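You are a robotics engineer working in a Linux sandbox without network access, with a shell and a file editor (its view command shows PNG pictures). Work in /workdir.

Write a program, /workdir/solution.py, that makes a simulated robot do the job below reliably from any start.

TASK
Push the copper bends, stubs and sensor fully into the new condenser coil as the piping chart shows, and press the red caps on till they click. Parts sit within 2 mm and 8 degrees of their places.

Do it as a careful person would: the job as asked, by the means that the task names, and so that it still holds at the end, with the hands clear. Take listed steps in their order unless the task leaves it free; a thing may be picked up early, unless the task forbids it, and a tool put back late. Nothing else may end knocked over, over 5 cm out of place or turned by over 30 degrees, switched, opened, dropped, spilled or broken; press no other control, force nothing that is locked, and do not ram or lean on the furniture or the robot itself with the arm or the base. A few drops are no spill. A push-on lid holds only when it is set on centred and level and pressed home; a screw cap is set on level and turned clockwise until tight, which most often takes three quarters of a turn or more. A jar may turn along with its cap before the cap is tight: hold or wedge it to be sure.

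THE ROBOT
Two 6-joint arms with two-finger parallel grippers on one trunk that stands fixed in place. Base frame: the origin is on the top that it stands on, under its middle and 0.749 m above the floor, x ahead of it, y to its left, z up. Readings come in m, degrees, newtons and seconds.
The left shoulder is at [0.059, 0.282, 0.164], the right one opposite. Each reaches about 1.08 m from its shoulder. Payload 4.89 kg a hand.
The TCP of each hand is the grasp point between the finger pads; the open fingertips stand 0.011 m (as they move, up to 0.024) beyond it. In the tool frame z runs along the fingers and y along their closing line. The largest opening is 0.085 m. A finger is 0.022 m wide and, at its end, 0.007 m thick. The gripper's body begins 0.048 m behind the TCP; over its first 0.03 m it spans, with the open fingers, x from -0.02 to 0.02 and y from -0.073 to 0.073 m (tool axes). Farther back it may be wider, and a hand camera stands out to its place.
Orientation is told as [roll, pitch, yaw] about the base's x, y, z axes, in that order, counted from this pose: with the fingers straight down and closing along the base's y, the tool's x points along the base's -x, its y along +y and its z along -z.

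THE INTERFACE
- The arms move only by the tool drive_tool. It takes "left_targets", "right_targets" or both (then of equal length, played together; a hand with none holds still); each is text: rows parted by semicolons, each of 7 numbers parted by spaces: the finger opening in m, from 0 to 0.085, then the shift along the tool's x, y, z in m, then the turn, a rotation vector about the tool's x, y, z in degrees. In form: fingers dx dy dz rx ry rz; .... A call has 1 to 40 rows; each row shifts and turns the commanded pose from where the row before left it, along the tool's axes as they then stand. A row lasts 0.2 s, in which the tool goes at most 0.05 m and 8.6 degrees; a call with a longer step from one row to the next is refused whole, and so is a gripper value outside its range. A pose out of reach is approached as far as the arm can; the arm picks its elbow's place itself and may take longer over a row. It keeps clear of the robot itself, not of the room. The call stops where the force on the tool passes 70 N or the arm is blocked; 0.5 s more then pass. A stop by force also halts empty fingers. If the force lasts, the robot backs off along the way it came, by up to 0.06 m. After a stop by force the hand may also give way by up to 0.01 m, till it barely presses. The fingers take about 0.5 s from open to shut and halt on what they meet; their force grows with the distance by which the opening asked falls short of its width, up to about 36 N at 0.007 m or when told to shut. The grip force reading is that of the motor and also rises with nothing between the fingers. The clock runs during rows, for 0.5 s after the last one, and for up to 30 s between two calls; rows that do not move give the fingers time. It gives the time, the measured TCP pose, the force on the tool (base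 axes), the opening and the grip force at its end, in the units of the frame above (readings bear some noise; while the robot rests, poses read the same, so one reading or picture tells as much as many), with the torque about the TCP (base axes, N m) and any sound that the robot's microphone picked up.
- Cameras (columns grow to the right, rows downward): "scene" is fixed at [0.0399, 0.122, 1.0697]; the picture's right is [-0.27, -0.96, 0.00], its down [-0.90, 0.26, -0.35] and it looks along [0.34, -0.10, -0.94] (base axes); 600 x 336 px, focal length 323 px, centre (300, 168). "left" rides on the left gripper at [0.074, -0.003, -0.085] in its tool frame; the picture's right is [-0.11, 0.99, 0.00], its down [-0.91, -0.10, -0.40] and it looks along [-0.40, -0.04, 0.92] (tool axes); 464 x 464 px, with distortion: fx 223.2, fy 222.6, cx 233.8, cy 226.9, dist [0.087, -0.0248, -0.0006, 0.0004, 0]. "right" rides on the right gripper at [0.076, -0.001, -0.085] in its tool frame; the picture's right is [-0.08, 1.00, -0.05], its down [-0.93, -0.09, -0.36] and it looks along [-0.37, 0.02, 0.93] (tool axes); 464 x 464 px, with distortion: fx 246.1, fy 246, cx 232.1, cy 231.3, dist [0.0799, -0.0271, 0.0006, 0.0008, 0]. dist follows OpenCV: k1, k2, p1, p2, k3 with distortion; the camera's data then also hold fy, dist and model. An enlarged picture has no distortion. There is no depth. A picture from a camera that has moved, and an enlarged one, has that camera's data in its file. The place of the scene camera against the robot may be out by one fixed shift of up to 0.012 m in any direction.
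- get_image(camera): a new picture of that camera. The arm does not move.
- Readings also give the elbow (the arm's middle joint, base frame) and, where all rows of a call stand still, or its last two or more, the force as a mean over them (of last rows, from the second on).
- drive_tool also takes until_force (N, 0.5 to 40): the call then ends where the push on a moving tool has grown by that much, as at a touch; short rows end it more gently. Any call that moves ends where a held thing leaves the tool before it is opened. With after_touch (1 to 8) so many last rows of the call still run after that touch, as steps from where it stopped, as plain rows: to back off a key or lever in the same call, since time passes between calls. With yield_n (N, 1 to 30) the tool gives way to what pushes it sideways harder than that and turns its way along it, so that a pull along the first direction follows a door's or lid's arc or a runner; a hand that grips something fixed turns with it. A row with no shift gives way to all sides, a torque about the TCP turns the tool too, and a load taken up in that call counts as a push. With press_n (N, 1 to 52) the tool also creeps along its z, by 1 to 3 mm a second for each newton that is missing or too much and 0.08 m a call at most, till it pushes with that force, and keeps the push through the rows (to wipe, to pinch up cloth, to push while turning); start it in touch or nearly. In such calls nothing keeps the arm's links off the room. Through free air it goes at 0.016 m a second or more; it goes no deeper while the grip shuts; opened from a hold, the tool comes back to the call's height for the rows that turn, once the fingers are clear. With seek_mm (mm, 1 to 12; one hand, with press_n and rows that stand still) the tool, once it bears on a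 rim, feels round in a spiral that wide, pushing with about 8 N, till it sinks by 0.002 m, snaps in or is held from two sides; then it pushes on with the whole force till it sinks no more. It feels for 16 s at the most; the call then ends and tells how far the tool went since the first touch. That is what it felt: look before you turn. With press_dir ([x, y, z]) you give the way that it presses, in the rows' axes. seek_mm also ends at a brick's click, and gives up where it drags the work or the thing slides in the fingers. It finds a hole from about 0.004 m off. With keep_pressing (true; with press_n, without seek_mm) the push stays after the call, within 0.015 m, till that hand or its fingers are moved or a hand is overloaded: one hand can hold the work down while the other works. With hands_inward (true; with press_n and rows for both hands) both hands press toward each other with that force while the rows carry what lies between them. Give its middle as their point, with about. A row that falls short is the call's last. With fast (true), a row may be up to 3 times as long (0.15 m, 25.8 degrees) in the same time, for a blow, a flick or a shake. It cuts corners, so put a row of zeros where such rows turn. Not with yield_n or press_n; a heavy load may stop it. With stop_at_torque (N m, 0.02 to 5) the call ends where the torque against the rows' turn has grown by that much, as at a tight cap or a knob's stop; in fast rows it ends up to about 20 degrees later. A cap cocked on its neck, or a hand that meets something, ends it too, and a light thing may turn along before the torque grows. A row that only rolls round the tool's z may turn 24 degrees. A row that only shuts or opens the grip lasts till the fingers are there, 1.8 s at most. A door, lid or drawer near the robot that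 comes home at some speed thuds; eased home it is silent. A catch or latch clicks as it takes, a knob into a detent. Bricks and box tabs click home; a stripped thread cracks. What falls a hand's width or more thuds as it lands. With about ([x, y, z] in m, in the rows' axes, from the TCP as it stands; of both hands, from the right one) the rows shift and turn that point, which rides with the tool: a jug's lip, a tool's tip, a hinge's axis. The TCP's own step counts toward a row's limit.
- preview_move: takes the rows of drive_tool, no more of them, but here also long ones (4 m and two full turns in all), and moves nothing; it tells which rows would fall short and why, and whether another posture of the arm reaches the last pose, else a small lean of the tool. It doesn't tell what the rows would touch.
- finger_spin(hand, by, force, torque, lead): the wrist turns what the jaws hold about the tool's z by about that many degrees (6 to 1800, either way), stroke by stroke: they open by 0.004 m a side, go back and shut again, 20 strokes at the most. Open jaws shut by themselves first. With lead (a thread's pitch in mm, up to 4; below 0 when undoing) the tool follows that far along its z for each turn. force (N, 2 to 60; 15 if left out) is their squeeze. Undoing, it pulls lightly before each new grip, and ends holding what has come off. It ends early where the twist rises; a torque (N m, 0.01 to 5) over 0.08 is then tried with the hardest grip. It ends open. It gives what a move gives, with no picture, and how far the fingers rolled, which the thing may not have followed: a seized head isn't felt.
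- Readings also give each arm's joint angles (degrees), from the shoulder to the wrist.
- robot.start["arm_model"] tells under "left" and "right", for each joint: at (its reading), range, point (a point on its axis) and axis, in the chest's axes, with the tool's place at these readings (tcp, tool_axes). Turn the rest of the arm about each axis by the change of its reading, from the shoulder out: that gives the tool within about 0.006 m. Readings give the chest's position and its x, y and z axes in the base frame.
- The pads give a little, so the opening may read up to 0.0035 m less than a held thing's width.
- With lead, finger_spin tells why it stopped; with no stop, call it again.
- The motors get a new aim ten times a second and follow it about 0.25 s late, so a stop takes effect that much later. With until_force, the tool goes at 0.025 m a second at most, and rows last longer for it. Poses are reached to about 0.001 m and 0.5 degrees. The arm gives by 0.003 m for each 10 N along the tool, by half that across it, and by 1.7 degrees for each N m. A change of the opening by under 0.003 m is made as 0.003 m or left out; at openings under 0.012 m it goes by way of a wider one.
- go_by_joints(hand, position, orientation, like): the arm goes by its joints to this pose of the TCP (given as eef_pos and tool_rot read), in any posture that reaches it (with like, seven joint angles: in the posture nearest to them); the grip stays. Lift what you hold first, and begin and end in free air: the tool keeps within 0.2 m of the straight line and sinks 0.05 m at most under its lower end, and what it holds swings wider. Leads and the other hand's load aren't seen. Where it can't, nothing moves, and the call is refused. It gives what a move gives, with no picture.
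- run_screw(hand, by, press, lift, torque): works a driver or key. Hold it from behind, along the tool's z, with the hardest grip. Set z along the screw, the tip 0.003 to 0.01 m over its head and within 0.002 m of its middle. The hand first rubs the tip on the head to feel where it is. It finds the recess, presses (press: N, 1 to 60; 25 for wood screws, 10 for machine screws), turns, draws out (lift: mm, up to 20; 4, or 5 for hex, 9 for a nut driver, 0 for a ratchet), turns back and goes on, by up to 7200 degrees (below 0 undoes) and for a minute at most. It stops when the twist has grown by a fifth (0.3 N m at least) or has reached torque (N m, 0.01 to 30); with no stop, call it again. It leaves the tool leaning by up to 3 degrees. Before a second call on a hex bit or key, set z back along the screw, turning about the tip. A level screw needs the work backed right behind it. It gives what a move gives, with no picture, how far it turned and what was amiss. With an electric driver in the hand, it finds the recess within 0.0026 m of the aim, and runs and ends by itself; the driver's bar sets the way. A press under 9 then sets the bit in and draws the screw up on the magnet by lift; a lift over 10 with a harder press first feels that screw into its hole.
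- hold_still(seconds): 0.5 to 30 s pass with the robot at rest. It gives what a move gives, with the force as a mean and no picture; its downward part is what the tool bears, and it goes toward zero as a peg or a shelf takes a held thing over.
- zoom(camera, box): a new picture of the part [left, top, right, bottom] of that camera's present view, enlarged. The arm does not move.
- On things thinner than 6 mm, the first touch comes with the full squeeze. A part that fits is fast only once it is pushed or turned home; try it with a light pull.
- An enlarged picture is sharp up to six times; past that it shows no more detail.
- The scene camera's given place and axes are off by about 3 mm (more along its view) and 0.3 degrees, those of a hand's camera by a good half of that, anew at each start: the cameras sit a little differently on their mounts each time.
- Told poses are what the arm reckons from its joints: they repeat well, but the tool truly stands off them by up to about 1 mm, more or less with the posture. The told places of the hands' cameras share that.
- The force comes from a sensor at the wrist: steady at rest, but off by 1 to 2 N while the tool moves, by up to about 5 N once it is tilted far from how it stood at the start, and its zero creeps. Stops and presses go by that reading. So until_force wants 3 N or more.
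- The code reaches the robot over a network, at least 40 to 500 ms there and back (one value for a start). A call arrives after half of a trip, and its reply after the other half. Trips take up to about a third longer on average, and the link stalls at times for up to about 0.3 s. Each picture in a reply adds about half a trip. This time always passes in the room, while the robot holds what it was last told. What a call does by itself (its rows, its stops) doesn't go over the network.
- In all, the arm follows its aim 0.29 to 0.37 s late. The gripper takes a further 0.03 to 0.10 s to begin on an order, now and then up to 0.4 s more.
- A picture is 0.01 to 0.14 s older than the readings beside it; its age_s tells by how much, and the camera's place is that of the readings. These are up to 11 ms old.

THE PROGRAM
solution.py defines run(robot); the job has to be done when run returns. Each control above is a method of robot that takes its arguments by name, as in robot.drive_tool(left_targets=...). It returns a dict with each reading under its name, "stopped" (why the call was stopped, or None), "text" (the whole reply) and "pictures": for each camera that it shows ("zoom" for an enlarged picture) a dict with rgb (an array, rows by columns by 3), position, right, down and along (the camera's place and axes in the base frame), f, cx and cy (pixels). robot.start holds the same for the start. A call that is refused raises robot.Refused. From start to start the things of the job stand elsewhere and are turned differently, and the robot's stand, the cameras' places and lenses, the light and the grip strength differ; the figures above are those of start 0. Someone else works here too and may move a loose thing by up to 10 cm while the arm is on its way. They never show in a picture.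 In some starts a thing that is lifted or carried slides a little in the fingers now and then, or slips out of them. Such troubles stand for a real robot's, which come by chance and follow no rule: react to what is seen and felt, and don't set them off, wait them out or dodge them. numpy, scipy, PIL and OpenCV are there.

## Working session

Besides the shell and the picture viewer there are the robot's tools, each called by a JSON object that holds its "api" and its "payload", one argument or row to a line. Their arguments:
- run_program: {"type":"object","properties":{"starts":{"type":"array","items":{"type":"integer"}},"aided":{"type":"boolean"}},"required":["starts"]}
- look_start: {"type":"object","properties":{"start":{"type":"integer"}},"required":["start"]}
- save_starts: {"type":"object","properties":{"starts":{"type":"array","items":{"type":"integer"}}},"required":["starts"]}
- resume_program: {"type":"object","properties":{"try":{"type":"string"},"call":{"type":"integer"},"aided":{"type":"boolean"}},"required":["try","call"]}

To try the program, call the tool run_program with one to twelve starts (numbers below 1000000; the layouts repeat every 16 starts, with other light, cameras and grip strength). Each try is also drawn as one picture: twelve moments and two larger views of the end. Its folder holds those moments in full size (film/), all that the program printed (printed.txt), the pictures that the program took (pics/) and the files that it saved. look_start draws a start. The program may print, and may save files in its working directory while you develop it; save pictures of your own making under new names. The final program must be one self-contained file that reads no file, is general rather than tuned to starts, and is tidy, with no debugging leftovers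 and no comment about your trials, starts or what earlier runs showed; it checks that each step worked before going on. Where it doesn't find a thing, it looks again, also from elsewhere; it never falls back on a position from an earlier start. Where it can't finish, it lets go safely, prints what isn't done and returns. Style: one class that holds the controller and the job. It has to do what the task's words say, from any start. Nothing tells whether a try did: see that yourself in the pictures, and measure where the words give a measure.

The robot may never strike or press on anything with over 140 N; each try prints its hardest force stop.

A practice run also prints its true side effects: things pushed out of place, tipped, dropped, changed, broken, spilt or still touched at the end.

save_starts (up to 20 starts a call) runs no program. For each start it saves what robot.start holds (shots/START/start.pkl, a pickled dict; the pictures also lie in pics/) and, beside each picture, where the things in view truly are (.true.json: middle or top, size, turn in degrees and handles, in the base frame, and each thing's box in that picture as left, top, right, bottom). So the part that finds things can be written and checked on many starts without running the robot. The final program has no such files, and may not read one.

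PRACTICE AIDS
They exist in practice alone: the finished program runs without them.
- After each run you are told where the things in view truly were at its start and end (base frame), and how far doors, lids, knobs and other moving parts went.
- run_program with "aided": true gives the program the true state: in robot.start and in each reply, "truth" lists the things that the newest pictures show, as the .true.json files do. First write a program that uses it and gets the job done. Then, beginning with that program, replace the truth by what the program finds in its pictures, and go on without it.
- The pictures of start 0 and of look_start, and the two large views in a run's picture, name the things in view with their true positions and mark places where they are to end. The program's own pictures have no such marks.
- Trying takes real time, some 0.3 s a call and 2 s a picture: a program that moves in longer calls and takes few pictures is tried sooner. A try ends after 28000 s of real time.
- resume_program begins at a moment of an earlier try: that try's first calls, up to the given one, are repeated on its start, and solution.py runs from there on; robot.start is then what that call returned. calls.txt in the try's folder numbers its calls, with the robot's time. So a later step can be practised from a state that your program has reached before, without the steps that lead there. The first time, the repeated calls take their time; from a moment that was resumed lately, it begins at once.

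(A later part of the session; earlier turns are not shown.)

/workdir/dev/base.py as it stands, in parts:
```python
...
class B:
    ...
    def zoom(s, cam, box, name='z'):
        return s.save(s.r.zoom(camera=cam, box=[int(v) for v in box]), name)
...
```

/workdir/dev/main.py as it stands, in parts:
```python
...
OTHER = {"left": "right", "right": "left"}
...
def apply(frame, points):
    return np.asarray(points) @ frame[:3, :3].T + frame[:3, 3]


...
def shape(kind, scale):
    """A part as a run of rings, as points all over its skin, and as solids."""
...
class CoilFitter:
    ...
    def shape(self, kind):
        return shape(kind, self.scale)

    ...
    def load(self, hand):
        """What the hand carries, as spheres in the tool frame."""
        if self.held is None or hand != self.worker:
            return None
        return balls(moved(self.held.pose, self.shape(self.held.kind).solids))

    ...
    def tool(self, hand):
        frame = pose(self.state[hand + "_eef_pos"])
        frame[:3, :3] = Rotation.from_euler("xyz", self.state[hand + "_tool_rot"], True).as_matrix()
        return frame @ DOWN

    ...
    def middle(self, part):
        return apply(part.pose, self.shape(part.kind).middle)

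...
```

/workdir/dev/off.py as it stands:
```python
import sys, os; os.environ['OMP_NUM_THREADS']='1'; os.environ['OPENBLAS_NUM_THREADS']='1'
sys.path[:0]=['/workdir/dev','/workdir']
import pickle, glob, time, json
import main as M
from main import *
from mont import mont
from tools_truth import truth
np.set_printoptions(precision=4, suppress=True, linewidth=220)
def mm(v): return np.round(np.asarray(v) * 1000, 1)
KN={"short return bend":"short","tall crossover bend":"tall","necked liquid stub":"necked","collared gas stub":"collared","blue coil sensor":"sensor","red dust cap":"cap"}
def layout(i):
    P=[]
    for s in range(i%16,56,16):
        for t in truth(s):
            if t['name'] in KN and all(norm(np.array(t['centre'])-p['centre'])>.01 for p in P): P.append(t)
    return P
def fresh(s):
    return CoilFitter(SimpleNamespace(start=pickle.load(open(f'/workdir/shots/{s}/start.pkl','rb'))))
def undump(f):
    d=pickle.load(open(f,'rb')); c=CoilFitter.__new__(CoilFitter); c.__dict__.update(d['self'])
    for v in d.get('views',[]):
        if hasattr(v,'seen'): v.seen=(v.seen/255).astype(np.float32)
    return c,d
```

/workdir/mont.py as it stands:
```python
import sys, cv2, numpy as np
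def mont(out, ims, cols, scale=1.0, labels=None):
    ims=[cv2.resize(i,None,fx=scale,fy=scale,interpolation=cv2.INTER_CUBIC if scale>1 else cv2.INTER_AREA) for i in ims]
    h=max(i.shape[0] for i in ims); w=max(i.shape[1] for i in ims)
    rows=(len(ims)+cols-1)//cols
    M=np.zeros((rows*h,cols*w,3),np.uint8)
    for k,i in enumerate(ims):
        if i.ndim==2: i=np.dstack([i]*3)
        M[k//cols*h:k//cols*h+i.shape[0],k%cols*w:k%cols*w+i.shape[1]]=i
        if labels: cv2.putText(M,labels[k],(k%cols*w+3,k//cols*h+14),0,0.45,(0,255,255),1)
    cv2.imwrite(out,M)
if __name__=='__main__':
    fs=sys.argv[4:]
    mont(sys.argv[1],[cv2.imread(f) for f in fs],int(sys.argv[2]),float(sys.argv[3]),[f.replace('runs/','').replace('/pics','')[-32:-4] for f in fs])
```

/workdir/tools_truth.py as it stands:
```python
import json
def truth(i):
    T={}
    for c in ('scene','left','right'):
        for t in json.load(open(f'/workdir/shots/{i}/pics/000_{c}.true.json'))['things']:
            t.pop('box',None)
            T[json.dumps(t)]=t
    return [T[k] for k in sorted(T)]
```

View /workdir/pics/b.png

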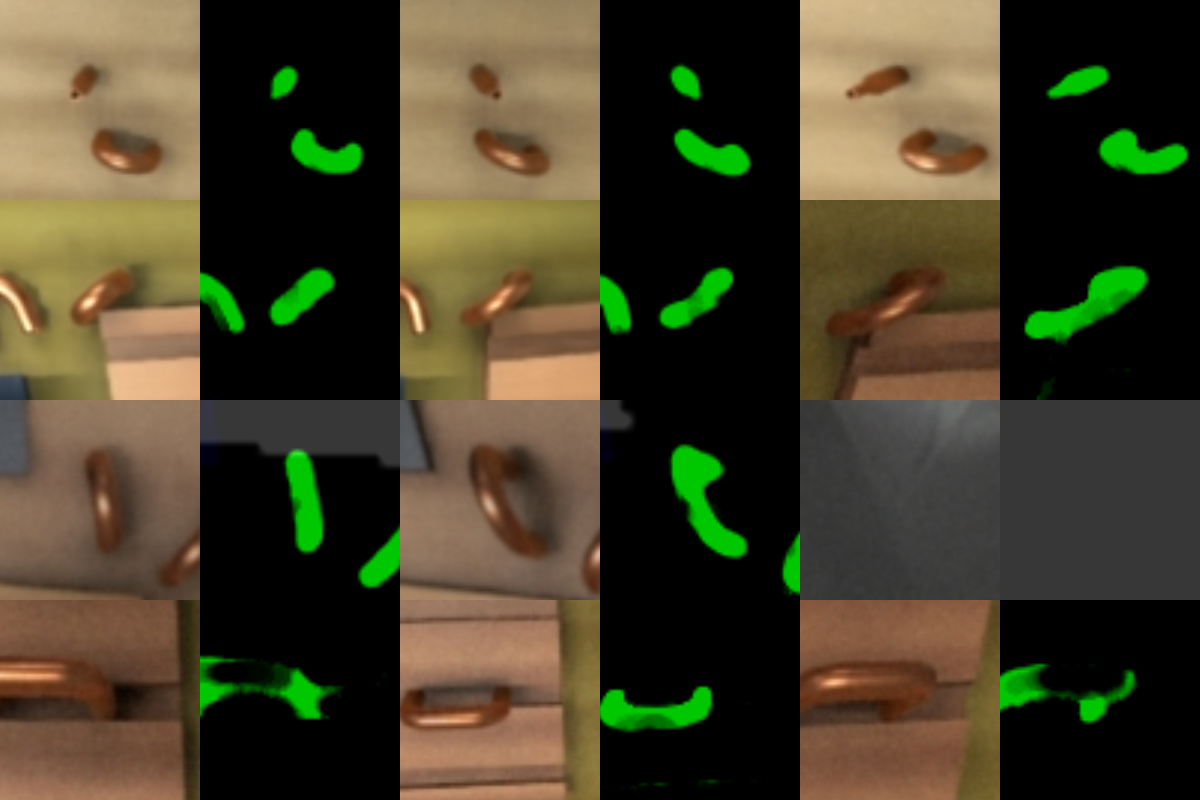

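View /workdir/pics/a.png

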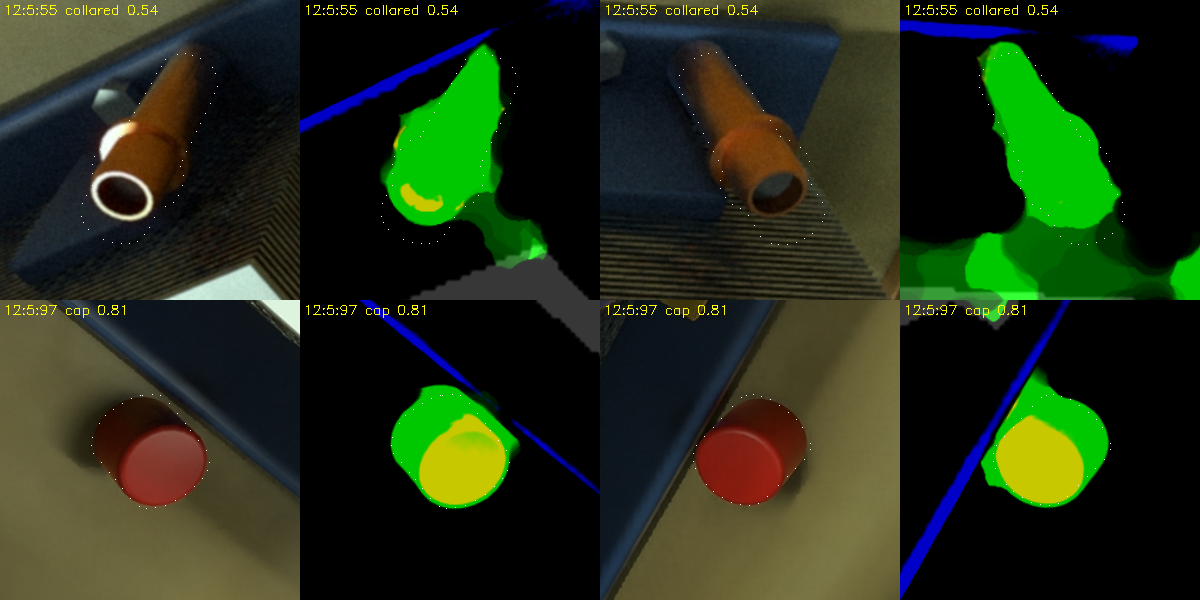

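```bash
cd /workdir/dev && cat > t5.py <<'E'
from off import *
for d_ in sorted(glob.glob('../runs/012_*'))+['../runs/010_start0']:
    J=[json.load(open(f)) for f in glob.glob(d_+'/pics/*zoom.json')]; R={}
    for f in sorted(glob.glob(d_+'/*_held.pkl')):
        c,d=undump(f); r=d['result']; h=c.worker; w=OTHER[h]
        if r.quality<.8 or len(d['guesses'])!=13 or len(R.get(h,[]))>11: continue
        cam=c.tool(w)@c.mount[w]@c.trim[w]
        raw=inv(c.tool(h))@c.coil[h]@inv(c.coil[w])@cam; v=d['views'][1]
        p=c.middle(r); q=apply(raw@inv(v.camera),p)
        T=[t for t in d['truth'] if KN.get(t['name'])==r.kind and t['centre'][2]>.17]
        if not T: continue
        tl=c.tool(h); R.setdefault(h,[]).append(np.r_[(apply(tl,p)-T[0]['centre'])[[0,2]],(apply(tl,q)-T[0]['centre'])[[0,2]],(apply(tl@c.held.pose,c.shape(r.kind).middle)-T[0]['centre'])[[0,2]]])
    for h in R: print(d_[8:],h,len(R[h]),'reg x z, raw x z, prior x z',mm(np.median(R[h],0)),'sd',mm(np.std(R[h],0))[:4])
E
python3 t5.py
```

```text
012_start1 left 12 reg x z, raw x z, prior x z [-0.4 -5.6 -0.  -0.8 -0.5 -4.9] sd [0.4 1.  0.3 0.6]
012_start1 right 7 reg x z, raw x z, prior x z [-0.1 -1.  -2.5  0.1 -0.5 -0.8] sd [0.2 0.6 0.2 0.5]
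012_start12 left 7 reg x z, raw x z, prior x z [ 0.  -0.6 -0.3  0.6  0.2 -0.8] sd [0.2 0.4 0.3 0.5]
012_start12 right 6 reg x z, raw x z, prior x z [ 0.1 -1.3 -0.3  1.  -0.8 -0.6] sd [0.2 0.7 0.2 0.8]
012_start2 left 12 reg x z, raw x z, prior x z [-0.6 -5.8  0.1 -1.1 -0.2 -3.5] sd [0.9 0.3 0.3 0.3]
012_start2 right 6 reg x z, raw x z, prior x z [ 0.6 -0.8  0.8 -0.9 -0.5 -1. ] sd [0.4 0.7 0.2 0.6]
012_start4 left 12 reg x z, raw x z, prior x z [-0.  -0.9  0.  -0.6 -0.2 -1.1] sd [0.4 0.2 0.4 0.3]
012_start4 right 2 reg x z, raw x z, prior x z [-0.2 -0.1  0.1  0.3 -0.6 -0.2] sd [0.5 0.2 0.2 0.3]
012_start5 left 5 reg x z, raw x z, prior x z [ 0.2 -0.3 -0.1  0.1  0.2 -0.9] sd [0.2 0.7 0.3 0.6]
012_start5 right 7 reg x z, raw x z, prior x z [ 0.4 -0.4  0.3  0.   0.2 -0.8] sd [0.4 0.4 0.3 0.4]
012_start6 left 4 reg x z, raw x z, prior x z [-0.2 -0.9  0.1 -0.2  0.3 -1.2] sd [0.3 0.9 0.2 0.6]
012_start6 right 7 reg x z, raw x z, prior x z [ 0.  -1.2  0.1  0.6 -0.  -0.9] sd [0.2 0.7 0.2 0.5]
012_start7 left 8 reg x z, raw x z, prior x z [ 0.3 -0.2 -0.7  0.1  0.3 -1. ] sd [0.4 0.5 0.4 0.4]
012_start7 right 7 reg x z, raw x z, prior x z [ 1.  -1.6  0.8  0.5  0.8 -0.8] sd [0.2 1.2 0.2 0.6]
012_start8 left 5 reg x z, raw x z, prior x z [-0.1 -1.2  1.1 -1.1 -0.4 -1.2] sd [0.2 0.4 0.1 0.3]
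012_start8 right 5 reg x z, raw x z, prior x z [-0.  -1.7 -0.7 -0.1 -0.3 -0.9] sd [0.4 1.  0.6 0.8]
010_start0 left 7 reg x z, raw x z, prior x z [ 0.  -0.4  0.2 -0.3 -0.1 -0.8] sd [0.3 0.4 0.3 0.4]
010_start0 right 6 reg x z, raw x z, prior x z [ 1.5 -0.6  1.3  0.4  0.9 -0.9] sd [0.3 0.5 0.3 0.4]
```

```bash
cd /workdir && wc -l dev/main.py && sed -n 1,470p dev/main.py
```

```text
1365 dev/main.py
"""Fits the bends, stubs, sensor and caps into the condenser coil as its piping chart shows.

The coil's tube ends locate the work and calibrate the hand cameras. Each part is found by its
outline, gripped where the arm has room, measured in the fingers by the other hand's camera, led
into its place by touch, and pressed home with the shut fingertips.

Poses are 4 x 4 matrices, lengths are in metres and angles in degrees. The coil's frame lies on the
bench under its middle, x towards the back row. A part's frame lies at its foot, z up.
"""
import heapq
import itertools
import math
from functools import lru_cache
from types import SimpleNamespace

import cv2
import numpy as np
from numpy.linalg import inv, norm
from scipy.optimize import least_squares, minimize
from scipy.spatial import cKDTree
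from scipy.spatial.transform import Rotation

SIDE = {"left": 1.0, "right": -1.0}
OTHER = {"left": "right", "right": "left"}
DOWN = np.diag([-1.0, 1.0, -1.0, 1.0])
MIRROR = {"left": np.diag([1.0, -1.0, 1.0, 1.0]), "right": np.eye(4)}

# The right arm; the left one is its mirror image.
SHOULDER = np.array([0.06, -0.42, 0.164])
UPPER_ARM, FOREARM, WRIST_SIDE, WRIST, TOOL = 0.425, 0.392, 0.134, 0.1, 0.242
JOINT_RANGE = np.array([[-130, -75, 18, -58, 20, -169], [130, 105, 160, 266, 160, 169]])
WIDE = 0.085

# The work at nominal size; the measured pitch of the coil scales it.
PITCH, TUBE, RIM_RADIUS, RIM_HEIGHT = 0.031, 0.006, 0.0082, 0.095
HOLES = np.array([[(row - 0.5) * PITCH * 0.75 ** 0.5, (5.75 - row / 2 - i) * PITCH, RIM_HEIGHT]
                  for row in (0, 1) for i in range(12)])
WELL = np.array([-0.042, 0.0, 0.092])
HEIGHT = {"short": 0.0365, "tall": 0.0525, "necked": 0.044, "collared": 0.05, "sensor": 0.0415,
          "cap": 0.017}
DEPTH = {"short": 0.009, "tall": 0.009, "necked": 0.009, "collared": 0.009, "sensor": 0.02,
         "cap": 0.012}
SPAN = {"short": PITCH, "tall": PITCH * 3 ** 0.5}
PROFILE_MM = {
    "necked": [(0, 5.2), (1, 6), (25, 6), (30, 3.15), (44, 3.15)],
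    "collared": [(0, 5.2), (1, 6), (35.5, 6), (36, 8.2), (37, 8.2), (38, 6), (50, 6)],
    "sensor": [(0, 2.3), (1, 2.85), (21, 2.85), (21.1, 5.7), (38.5, 5.7), (41.5, 3.8)],
    "cap": [(0, 9), (16, 9), (17, 8.2)],
}
# Grips: turns about the part's axis, width, height of the fingertips' edge on the part, half
# width of a shoulder that the edge has to clear, and cost.
ALL_ROUND = tuple(range(0, 360, 15))
GRIPS = {
    "short": [((0, 180), 0.012, 0.0235, 0, 0), ((90, 270), 0.043, 0.006, 0, 2)],
    "tall": [((0, 180), 0.012, 0.0405, 0, 0), ((90, 270), 0.066, 0.019, 0, 2)],
    "necked": [(ALL_ROUND, 0.0063, 0.032, 0.001, 0)],
    "collared": [(ALL_ROUND, 0.012, 0.039, 0.005, 0)],
    "sensor": [(ALL_ROUND, 0.0114, 0.028, 0, 0)],
    "cap": [(ALL_ROUND, 0.018, 0.005, 0, 0)],
}
COLOUR = {"sensor": "blue", "cap": "red"}
NAME = {"short": "short bend", "tall": "tall bend", "necked": "necked stub",
        "collared": "collared stub", "sensor": "sensor", "cap": "cap"}
STAGES = (("short",), ("tall",), ("necked", "collared"), ("sensor",), ("cap",))

# Boxes (low and high corner) to keep out of: the coil, and the bench's fixed equipment round it.
COIL_TOP = [((-0.0335, -0.193, 0.077), (0.0335, 0.193, 0.081)),
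            ((-0.022, -0.187, 0.08), (0.022, 0.187, RIM_HEIGHT)),
            ((-0.052, -0.012, 0.069), (-0.033, 0.012, 0.073)),
            ((-0.048, -0.006, 0.07), (-0.036, 0.006, 0.092))]
COIL_FOOT = [((-0.032, -0.19, 0), (0.032, 0.19, 0.078)),
             ((-0.05, -0.203, 0), (0.05, 0.203, 0.008)),
             ((-0.039, 0.127, 0), (0.039, 0.169, 0.048)),
             ((-0.039, -0.169, 0), (0.039, -0.127, 0.048))]
LOW_FIXTURES = [((-0.09, 0.24, 0), (0.122, 0.372, 0.018)),
                ((-0.09, -0.372, 0), (0.122, -0.24, 0.018)),
                ((-0.12, -0.013, 0), (-0.094, 0.013, 0.02))]
TALL_FIXTURES = [((0.38, -2, 0), (0.6, 2, 2)),
                 ((0.108, 0.445, 0), (0.172, 1.5, 0.066)),
                 ((0.24, 0.41, 0), (0.305, 0.475, 0.245)),
                 ((0.2, 0.455, 0), (0.345, 0.6, 0.285)),
                 ((0.15, 0.5, 0), (0.22, 0.57, 0.265)),
                 ((0.17, 0.665, 0), (0.4, 1.5, 0.275))]

PRESS_FORCE = 50.0
SEATED_WITHIN = 0.0012


def pose(shift=(0, 0, 0), turn=(0, 0, 0)):
    """A pose from a shift and a rotation vector."""
    frame = np.eye(4)
    frame[:3, :3] = cv2.Rodrigues(np.radians(np.asarray(turn, float)))[0]
    frame[:3, 3] = shift
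    return frame


def turn_of(frame):
    return Rotation.from_matrix(frame[:3, :3]).as_rotvec(degrees=True)


def raised(frame, height):
    return pose((0, 0, height)) @ frame


def downward(position, yaw=0.0, pitch=0.0):
    """A tool pose with the fingers down, pitched about their closing line."""
    return pose(position, (0, 0, yaw)) @ pose(turn=(0, pitch, 0)) @ DOWN


def apply(frame, points):
    return np.asarray(points) @ frame[:3, :3].T + frame[:3, 3]


def unit(vectors):
    return vectors / np.maximum(norm(vectors, axis=-1, keepdims=True), 1e-12)


def grid(*axes):
    return np.stack(np.meshgrid(*axes, indexing="ij"), -1).squeeze()


def boxes(corners, radius=0.0):
    """Solids, one a row: three axes, middle, half sizes and the radius of a skin round the box."""
    low, high = np.array(corners, float).transpose(1, 0, 2)
    return np.c_[np.tile(np.eye(3).ravel(), (len(low), 1)), (low + high) / 2, abs(high - low) / 2,
                 np.full(len(low), radius)]


def rod(start, end, radius, half_width=0.0):
    """A round-ended solid between two points, which may be widened along x."""
    start, end = np.asarray(start, float), np.asarray(end, float)
    z = unit(end - start)
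    y = unit(np.array([0, z[2], -z[1]])) if abs(z[0]) < 0.9999 else np.array([0.0, 1.0, 0.0])
    x = [y[1] * z[2] - y[2] * z[1], y[2] * z[0], -y[1] * z[0]]
    sizes = [half_width, 0, norm(end - start) / 2, radius]
    return np.concatenate([x, y, z, (start + end) / 2, sizes])[None]


def moved(frame, solids):
    axes = solids[:, :9].reshape(-1, 3, 3) @ frame[:3, :3].T
    return np.hstack([axes.reshape(-1, 9), apply(frame, solids[:, 9:12]), solids[:, 12:]])


def distances(points, solids):
    """How far each point is from the nearest solid; below zero inside it."""
    axes = solids[:, :9].reshape(-1, 3, 3).transpose(1, 0, 2)
    local = axes @ points.T - (axes * solids[:, 9:12]).sum(2)[..., None]
    beyond = abs(local) - solids[:, 12:15].T[..., None]
    outside = np.sqrt((np.maximum(beyond, 0) ** 2).sum(0)) + np.minimum(beyond.max(0), 0)
    return (outside - solids[:, 15:]).min(0)


def crossed(eye, rays, solids):
    """Which rays from the eye meet one of the solids."""
    hit = np.zeros(rays.shape[:-1], bool)
    for solid in solids:
        axes, half = solid[:9].reshape(3, 3), solid[12:15] + solid[15]
        slope = 1 / (axes @ rays.reshape(-1, 3).T + 1e-12)
        middle, spread = (axes @ (solid[9:12] - eye))[:, None] * slope, half[:, None] * abs(slope)
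        enter, leave = (middle - spread).max(0), (middle + spread).min(0)
        hit |= ((enter < leave) & (enter > 0)).reshape(hit.shape)
    return hit


def balls(solids):
    """Spheres (x, y, z, radius) that stand for the solids in tests of clearance."""
    found = []
    for solid in solids:
        step = max(1.3 * solid[15], 0.007)
        ticks = [np.linspace(-half, half, math.ceil(2 * half / step) + 1) for half in solid[12:15]]
        points = grid(*ticks).reshape(-1, 3) @ solid[:9].reshape(3, 3) + solid[9:12]
        found.append(np.c_[points, np.full(len(points), solid[15])])
    return np.vstack(found)


def fingertip(gap):
    """How far the fingertips stand beyond the TCP at this opening."""
    return math.sqrt(0.057 ** 2 - (gap / 2 - 0.0057) ** 2) - 0.0328


def finger_solids(gap):
    tip, y = fingertip(gap), gap / 2
    one = boxes([((-0.011, y, tip - 0.037), (0.011, y + 0.007, tip)),
                 ((-0.0075, y + 0.007, tip - 0.04), (0.0075, y + 0.0135, tip - 0.0065))])
    return np.vstack([one, moved(MIRROR["left"], one)])


@lru_cache(None)
def hand_solids(gap):
    """The gripper in the tool frame; the last solid is its camera."""
    tip, y = fingertip(gap), gap / 2
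    knuckle = (0, 0.057 + 0.14 * gap, -0.063 - 0.3 * gap)
    links = np.vstack([rod((0, y + 0.007, tip - 0.044), (0, 0.013, -0.078), 0.007, 0.0125),
                       rod((0, y + 0.025, tip - 0.049), knuckle, 0.008, 0.008)])
    return np.vstack([finger_solids(gap), links, moved(MIRROR["left"], links),
                      boxes([((-0.003, -0.026, -0.1), (0.003, 0.026, -0.066))], 0.018),
                      rod((0, 0, -0.125), (0, 0, -0.265), 0.046),
                      boxes([((-0.047, -0.008, -0.115), (-0.04, 0.008, -0.092))], 0.016),
                      rod((0.05, 0, -0.115), (0.082, 0, -0.099), 0.027)])


@lru_cache(None)
def hand_balls(gap):
    return balls(hand_solids(gap))


def joints_for(hand, tool):
    """The joint angles that give this tool pose with the elbow up, or None."""
    tool = MIRROR[hand] @ tool @ MIRROR[hand]
    x, y, z = tool[:3, 3] - TOOL * tool[:3, 2] - SHOULDER
    if math.hypot(x, y) < WRIST_SIDE + 0.025:
        return None
    pan = math.atan2(y, x) - math.asin(WRIST_SIDE / math.hypot(x, y))
    local = pose(turn=(0, 0, -math.degrees(pan))) @ tool @ DOWN
    dip = math.atan2(local[0, 2], local[2, 2])
    out = math.sqrt(x * x + y * y - WRIST_SIDE ** 2) - WRIST * math.cos(dip)
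    up = z + WRIST * math.sin(dip)
    cosine = (out * out + up * up - UPPER_ARM ** 2 - FOREARM ** 2) / (2 * UPPER_ARM * FOREARM)
    if max(abs(cosine), abs(local[1, 2])) >= 1:
        return None
    elbow = math.acos(cosine)
    lift = math.atan2(out, up) - math.atan2(FOREARM * math.sin(elbow), UPPER_ARM + FOREARM * cosine)
    joints = np.degrees([pan, lift, elbow, lift + elbow - dip, math.acos(-local[1, 2]),
                         -math.atan2(local[1, 0], local[1, 1])])
    return joints if ((joints > JOINT_RANGE[0]) & (joints < JOINT_RANGE[1])).all() else None


def arm_frames(hand, joints):
    """The frames of the shoulder, elbow, wrist and tool."""
    pan, lift, bend, dip, roll, spin = joints
    shoulder = MIRROR[hand] @ pose(SHOULDER, (0, 0, pan)) @ pose(turn=(0, lift, 0))
    elbow = shoulder @ pose((0, 0, UPPER_ARM), (0, bend, 0))
    wrist = elbow @ pose((0, WRIST_SIDE, FOREARM), (0, -dip, 0))
    tool = wrist @ pose((WRIST, 0, 0), (90 - roll, 0, 0)) @ DOWN @ pose((0, 0, TOOL), (0, 0, spin))
    return shoulder, elbow, wrist, tool @ MIRROR[hand]


@lru_cache(None)
def link_solids():
    """The upper arm, forearm and wrist, each in its own frame."""
    return (np.vstack([rod((0, 0, 0), (0, 0.16, 0), 0.066),
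                       rod((0, 0.138, 0), (0, 0.138, UPPER_ARM), 0.06),
                       rod((0, 0, UPPER_ARM), (0, 0.16, UPPER_ARM), 0.066)]),
            rod((0, 0.007, 0), (0, 0.007, FOREARM), 0.05),
            np.vstack([rod((0, -0.155, 0), (0, 0, 0), 0.05),
                       rod((-0.025, 0, 0), (WRIST, 0, 0), 0.05)]))


@lru_cache(None)
def link_balls():
    return [balls(solids) for solids in link_solids()]


@lru_cache(None)
def shape(kind, scale):
    """A part as a run of rings, as points all over its skin, and as solids."""
    if kind in SPAN:
        arc, half, radius = np.linspace(0, np.pi / 2, 7), SPAN[kind] / 2, PITCH / 2
        leg = HEIGHT[kind] - TUBE - radius
        x = np.r_[-half, -half, radius - half - radius * np.cos(arc)]
        z, lean = np.r_[0, 0.001, leg + radius * np.sin(arc)], np.r_[0, 0, arc]
        x, z, lean = np.r_[x, -x[::-1]], np.r_[z, z[::-1]], np.r_[lean, np.pi - lean[::-1]]
        radii = np.where(z > 0, TUBE, 0.0052)
        knots = np.c_[x, 0 * x, np.maximum(z, TUBE)][[0, 3, 6, 11, 14, 17]] * scale
        solids = np.vstack([rod(a, b, TUBE + 0.001) for a, b in zip(knots, knots[1:])])
    else:
        z, radii = np.array(PROFILE_MM[kind]).T / 1000
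        x = lean = 0 * z
        core = radii.max() - 0.005
        solids = boxes([((-core, -core, 0.005), (core, core, z[-1] * scale - 0.005))], 0.005)
    around = np.linspace(0, 2 * np.pi, 24, endpoint=False)[:, None]
    across = np.c_[np.cos(lean), 0 * lean, -np.sin(lean)][:, None]
    spokes = np.cos(around) * across + np.sin(around) * [0, 1, 0]
    rings = (np.c_[x, 0 * x, z][:, None] + radii[:, None, None] * spokes) * scale
    skin = [np.linspace(a, b, int(norm(a - b, axis=1).max() / 0.0008) + 2)
            for a, b in zip(rings, rings[1:])]
    pieces = {"warm": rings[:3], "blue": rings[3:]} if kind == "sensor" else {"warm": rings}
    return SimpleNamespace(rings=rings, pieces=pieces, skin=np.vstack(skin).reshape(-1, 3), solids=solids,
                           middle=np.array([0, 0, HEIGHT[kind] * scale / 2]))


def project(view, points, camera=None):
    """The pixels at which a view shows these points."""
    camera = view.camera if camera is None else camera
    local = (points - camera[:3, 3]) @ camera[:3, :3]
    flat = local[..., :2] / np.maximum(local[..., 2:], 1e-3)
    r2 = np.minimum((flat * flat).sum(-1, keepdims=True), 2.5)
    return flat * (1 + view.dist[0] * r2 + view.dist[1] * r2 * r2) * view.focal + view.centre


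def rays_of(view, pixels):
    flat = bent = (pixels - view.centre) / view.focal
    for _ in range(4):
        r2 = np.minimum((flat * flat).sum(-1, keepdims=True), 2.5)
        flat = bent / (1 + view.dist[0] * r2 + view.dist[1] * r2 * r2)
    return flat @ view.camera[:3, :2].T + view.camera[:3, 2]


def pixels_per_metre(view, point):
    return view.focal[0] / max((point - view.camera[:3, 3]) @ view.camera[:3, 2], 0.05)


def sample(image, pixels):
    """The image's values at these pixels; zero outside it."""
    where = pixels.reshape(len(pixels), -1, 2).astype(np.float32)
    values = cv2.remap(image, where, None, cv2.INTER_LINEAR)
    return values.reshape(pixels.shape[:-1] + image.shape[2:])


def blurred(image, sigma):
    return cv2.GaussianBlur(image.astype(np.float32), (0, 0), sigma)


def ramp(values, low, high):
    return np.clip((values - low) / (high - low), 0, 1).astype(np.float32)


def disc(radius):
    return cv2.getStructuringElement(cv2.MORPH_ELLIPSE, (2 * round(radius) + 1,) * 2)


def shown(view, solids):
    """The mask of where the solids lie in a view."""
    height, width = view.rgb.shape[:2]
    pixels = grid(np.arange(1.5, height, 4), np.arange(1.5, width, 4))[..., ::-1]
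    hit = crossed(view.camera[:3, 3], rays_of(view, pixels), solids)
    return cv2.resize(hit.astype(np.float32), (width, height))


def silhouette(rings, border):
    """The mask of a run of projected rings, and where its first pixel lies."""
    corner = np.floor(rings.min((0, 1))) - border
    mask = np.zeros((np.ceil(rings.max((0, 1))) - corner + border + 1).astype(int)[::-1], np.uint8)
    fine = np.round((rings - corner) * 16).astype(np.int32)
    for i in range(len(fine) - 1):
        cv2.fillConvexPoly(mask, cv2.convexHull(fine[i:i + 2].reshape(-1, 2)), 1, shift=4)
    return mask, corner


class CoilFitter:
    """Drives both arms and does the job. A step that does not work raises RuntimeError."""

    def __init__(self, robot):
        self.robot = robot
        self.state = robot.start
        self.aim = {hand: self.tool(hand) for hand in SIDE}
        self.gap = dict.fromkeys(SIDE, WIDE)
        self.trim = {hand: np.eye(4) for hand in SIDE}
        self.lens = {hand: self.view_of(hand, robot.start["pictures"][hand]) for hand in SIDE}
        self.mount = {hand: inv(self.tool(hand)) @ self.lens[hand].camera for hand in SIDE}
        self.coil = {}
        self.work = np.eye(4)
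        self.chart = None
        self.scale = 1.0
        self.slots = []
        self.parts = []
        self.held = None
        self.worker = "right"
        self.surveys = 0
        self.clicked = False

    # ------------------------------------------------------------------ room to move

    def shape(self, kind):
        return shape(kind, self.scale)

    def screens(self):
        """What stands high enough to hide a part, apart from the arms."""
        solids = [boxes([((-0.11, -0.028, 0), (0.078, 0.028, 0.105)),
                         ((-0.055, -0.055, 0), (0.055, 0.055, 0.07))]),
                  rod((0, 0, 0.1), (-0.15, 0, 0.8), 0.025)]
        solids += [rod((0.06, y, 0.0), (0.06, y, 0.17), 0.068) for y in (-0.42, 0.42)]
        if self.coil:
            solids += [moved(self.work, boxes(np.array(COIL_TOP) * self.scale)),
                       moved(self.work, boxes(TALL_FIXTURES))]
        else:
            solids.append(boxes([((0.56, -2, 0), (1, 2, 2)), ((0.35, -2, 0), (1, 2, 0.29))]))
        if self.chart is not None:
            solids.append(moved(self.chart, boxes([((-0.003, -0.216, 0), (0.006, 0.216, 0.31))])))
        elif self.coil:
            solids.append(moved(self.work, boxes([((0.17, -0.4, 0), (0.4, 0.4, 0.12)),
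                                                  ((0.22, -0.4, 0), (0.4, 0.4, 0.28))])))
        solids += [moved(self.work @ slot.pose, self.shape(slot.kind).solids)
                   for slot in self.slots if slot.filled]
        return np.vstack(solids)

    def obstacles(self, but=None):
        solids = [self.screens(), boxes([((-0.04, y - 0.1, 0), (0.162, y + 0.1, 0.004))
                                         for y in (-0.42, 0.42)])]
        if self.coil:
            solids += [moved(self.work, boxes(np.array(COIL_FOOT) * self.scale)),
                       moved(self.work, boxes(LOW_FIXTURES))]
        solids += [moved(part.pose, self.shape(part.kind).solids)
                   for part in self.parts if part is not but]
        return np.vstack(solids)

    def arm_solids(self, hand):
        """The whole arm as it stands now; the last solid is its camera."""
        frames = arm_frames(hand, np.delete(self.state[hand + "_joint angles"], 2))
        return np.vstack([moved(frame, link) for frame, link in zip(frames, link_solids())]
                         + [moved(self.tool(hand), hand_solids(self.gap[hand]))])

    def clearance(self, hand, tool, gap, solids, floor=0.001, load=None):
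        """The arm's least distance from the solids and itself; -1 where it cannot be at all."""
        joints = joints_for(hand, tool)
        if joints is None:
            return -1.0
        spheres = hand_balls(gap) if load is None else np.vstack([hand_balls(gap), load])
        points = apply(tool, spheres[:, :3])
        if (points[:, 2] - spheres[:, 3]).min() < self.work[2, 3] + floor:
            return -1.0
        shoulder, elbow, wrist, _ = arm_frames(hand, joints)
        with_upper = np.vstack([solids, moved(shoulder, link_solids()[0])])
        with_fore = np.vstack([with_upper, moved(elbow, link_solids()[1])])
        bench = boxes([((-1, -2, -1), (2, 2, self.work[2, 3]))])
        least = (distances(points, with_fore) - spheres[:, 3]).min()
        for frame, link, others in ((elbow, link_balls()[1], solids),
                                    (wrist, link_balls()[2], np.vstack([with_upper, bench]))):
            least = min(least, (distances(apply(frame, link[:, :3]), others) - link[:, 3]).min())
        return least

    def load(self, hand):
        """What the hand carries, as spheres in the tool frame."""
        if self.held is None or hand != self.worker:
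            return None
        return balls(moved(self.held.pose, self.shape(self.held.kind).solids))

    @staticmethod
    def sweep(hand, start, end):
        """Tool poses, a row apart, along the straight way between two sets of joint angles."""
        probe = [arm_frames(hand, joints)[3] for joints in np.linspace(start, end, 7)]
        steps = [inv(a) @ b for a, b in zip(probe, probe[1:])]
        rows = 6 * max(max(norm(step[:3, 3]) / 0.043, norm(turn_of(step)) / 7.8) for step in steps)
        return [arm_frames(hand, joints)[3] for joints in np.linspace(start, end, int(rows) + 2)[1:]]

    @staticmethod
    def effort(start, end):
        return norm((end - start) * [1.3, 1.2, 1.0, 0.5, 0.8, 0.6]) / 100

    def route(self, hand, goal, solids):
        """The shortest clear way to the goal through a set of raised poses, or None."""
        start, gap, load = self.aim[hand], self.gap[hand], self.load(hand)
        ends = [(end, self.clearance(hand, end, gap, solids, load=load)) for end in (start, goal)]
        if joints_for(hand, start) is None or ends[1][1] <= 0:
            return None

        def clear(tool):
            need = min(0.8 * room + 0.15 * norm(tool[:3, 3] - end[:3, 3]) for end, room in ends)
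            return self.clearance(hand, tool, gap, solids, 0.02, load) > min(need, 0.025)

        stops = [raised(end, height) for end in (start, goal) for height in (0.06, 0.13, 0.22)]
        stops += [pose(np.array([x, y * SIDE[hand], 0.36]) - end[:3, 3]) @ end
                  for x, y in ((0.38, 0.2), (0.4, 0.5)) for end in (start, goal, DOWN)]
        nodes = [joints_for(hand, tool) for tool in [start, goal] + stops]
        nodes = [joints for joints in nodes if joints is not None]
        ways, queue = {}, [(0.0, 0.0, 0, 0)]
        while queue and 1 not in ways:
            _, cost, node, before = heapq.heappop(queue)
            if node in ways:
                continue
            leg = self.sweep(hand, nodes[before], nodes[node]) if node else []
            if all(map(clear, leg)):
                ways[node] = ways.get(before, []) + leg
                for after, joints in enumerate(nodes):
                    total = cost + self.effort(nodes[node], joints) + 0.03
                    heapq.heappush(queue, (total + self.effort(joints, nodes[1]), total, after, node))
        return ways.get(1)

    # ------------------------------------------------------------------ moving
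```

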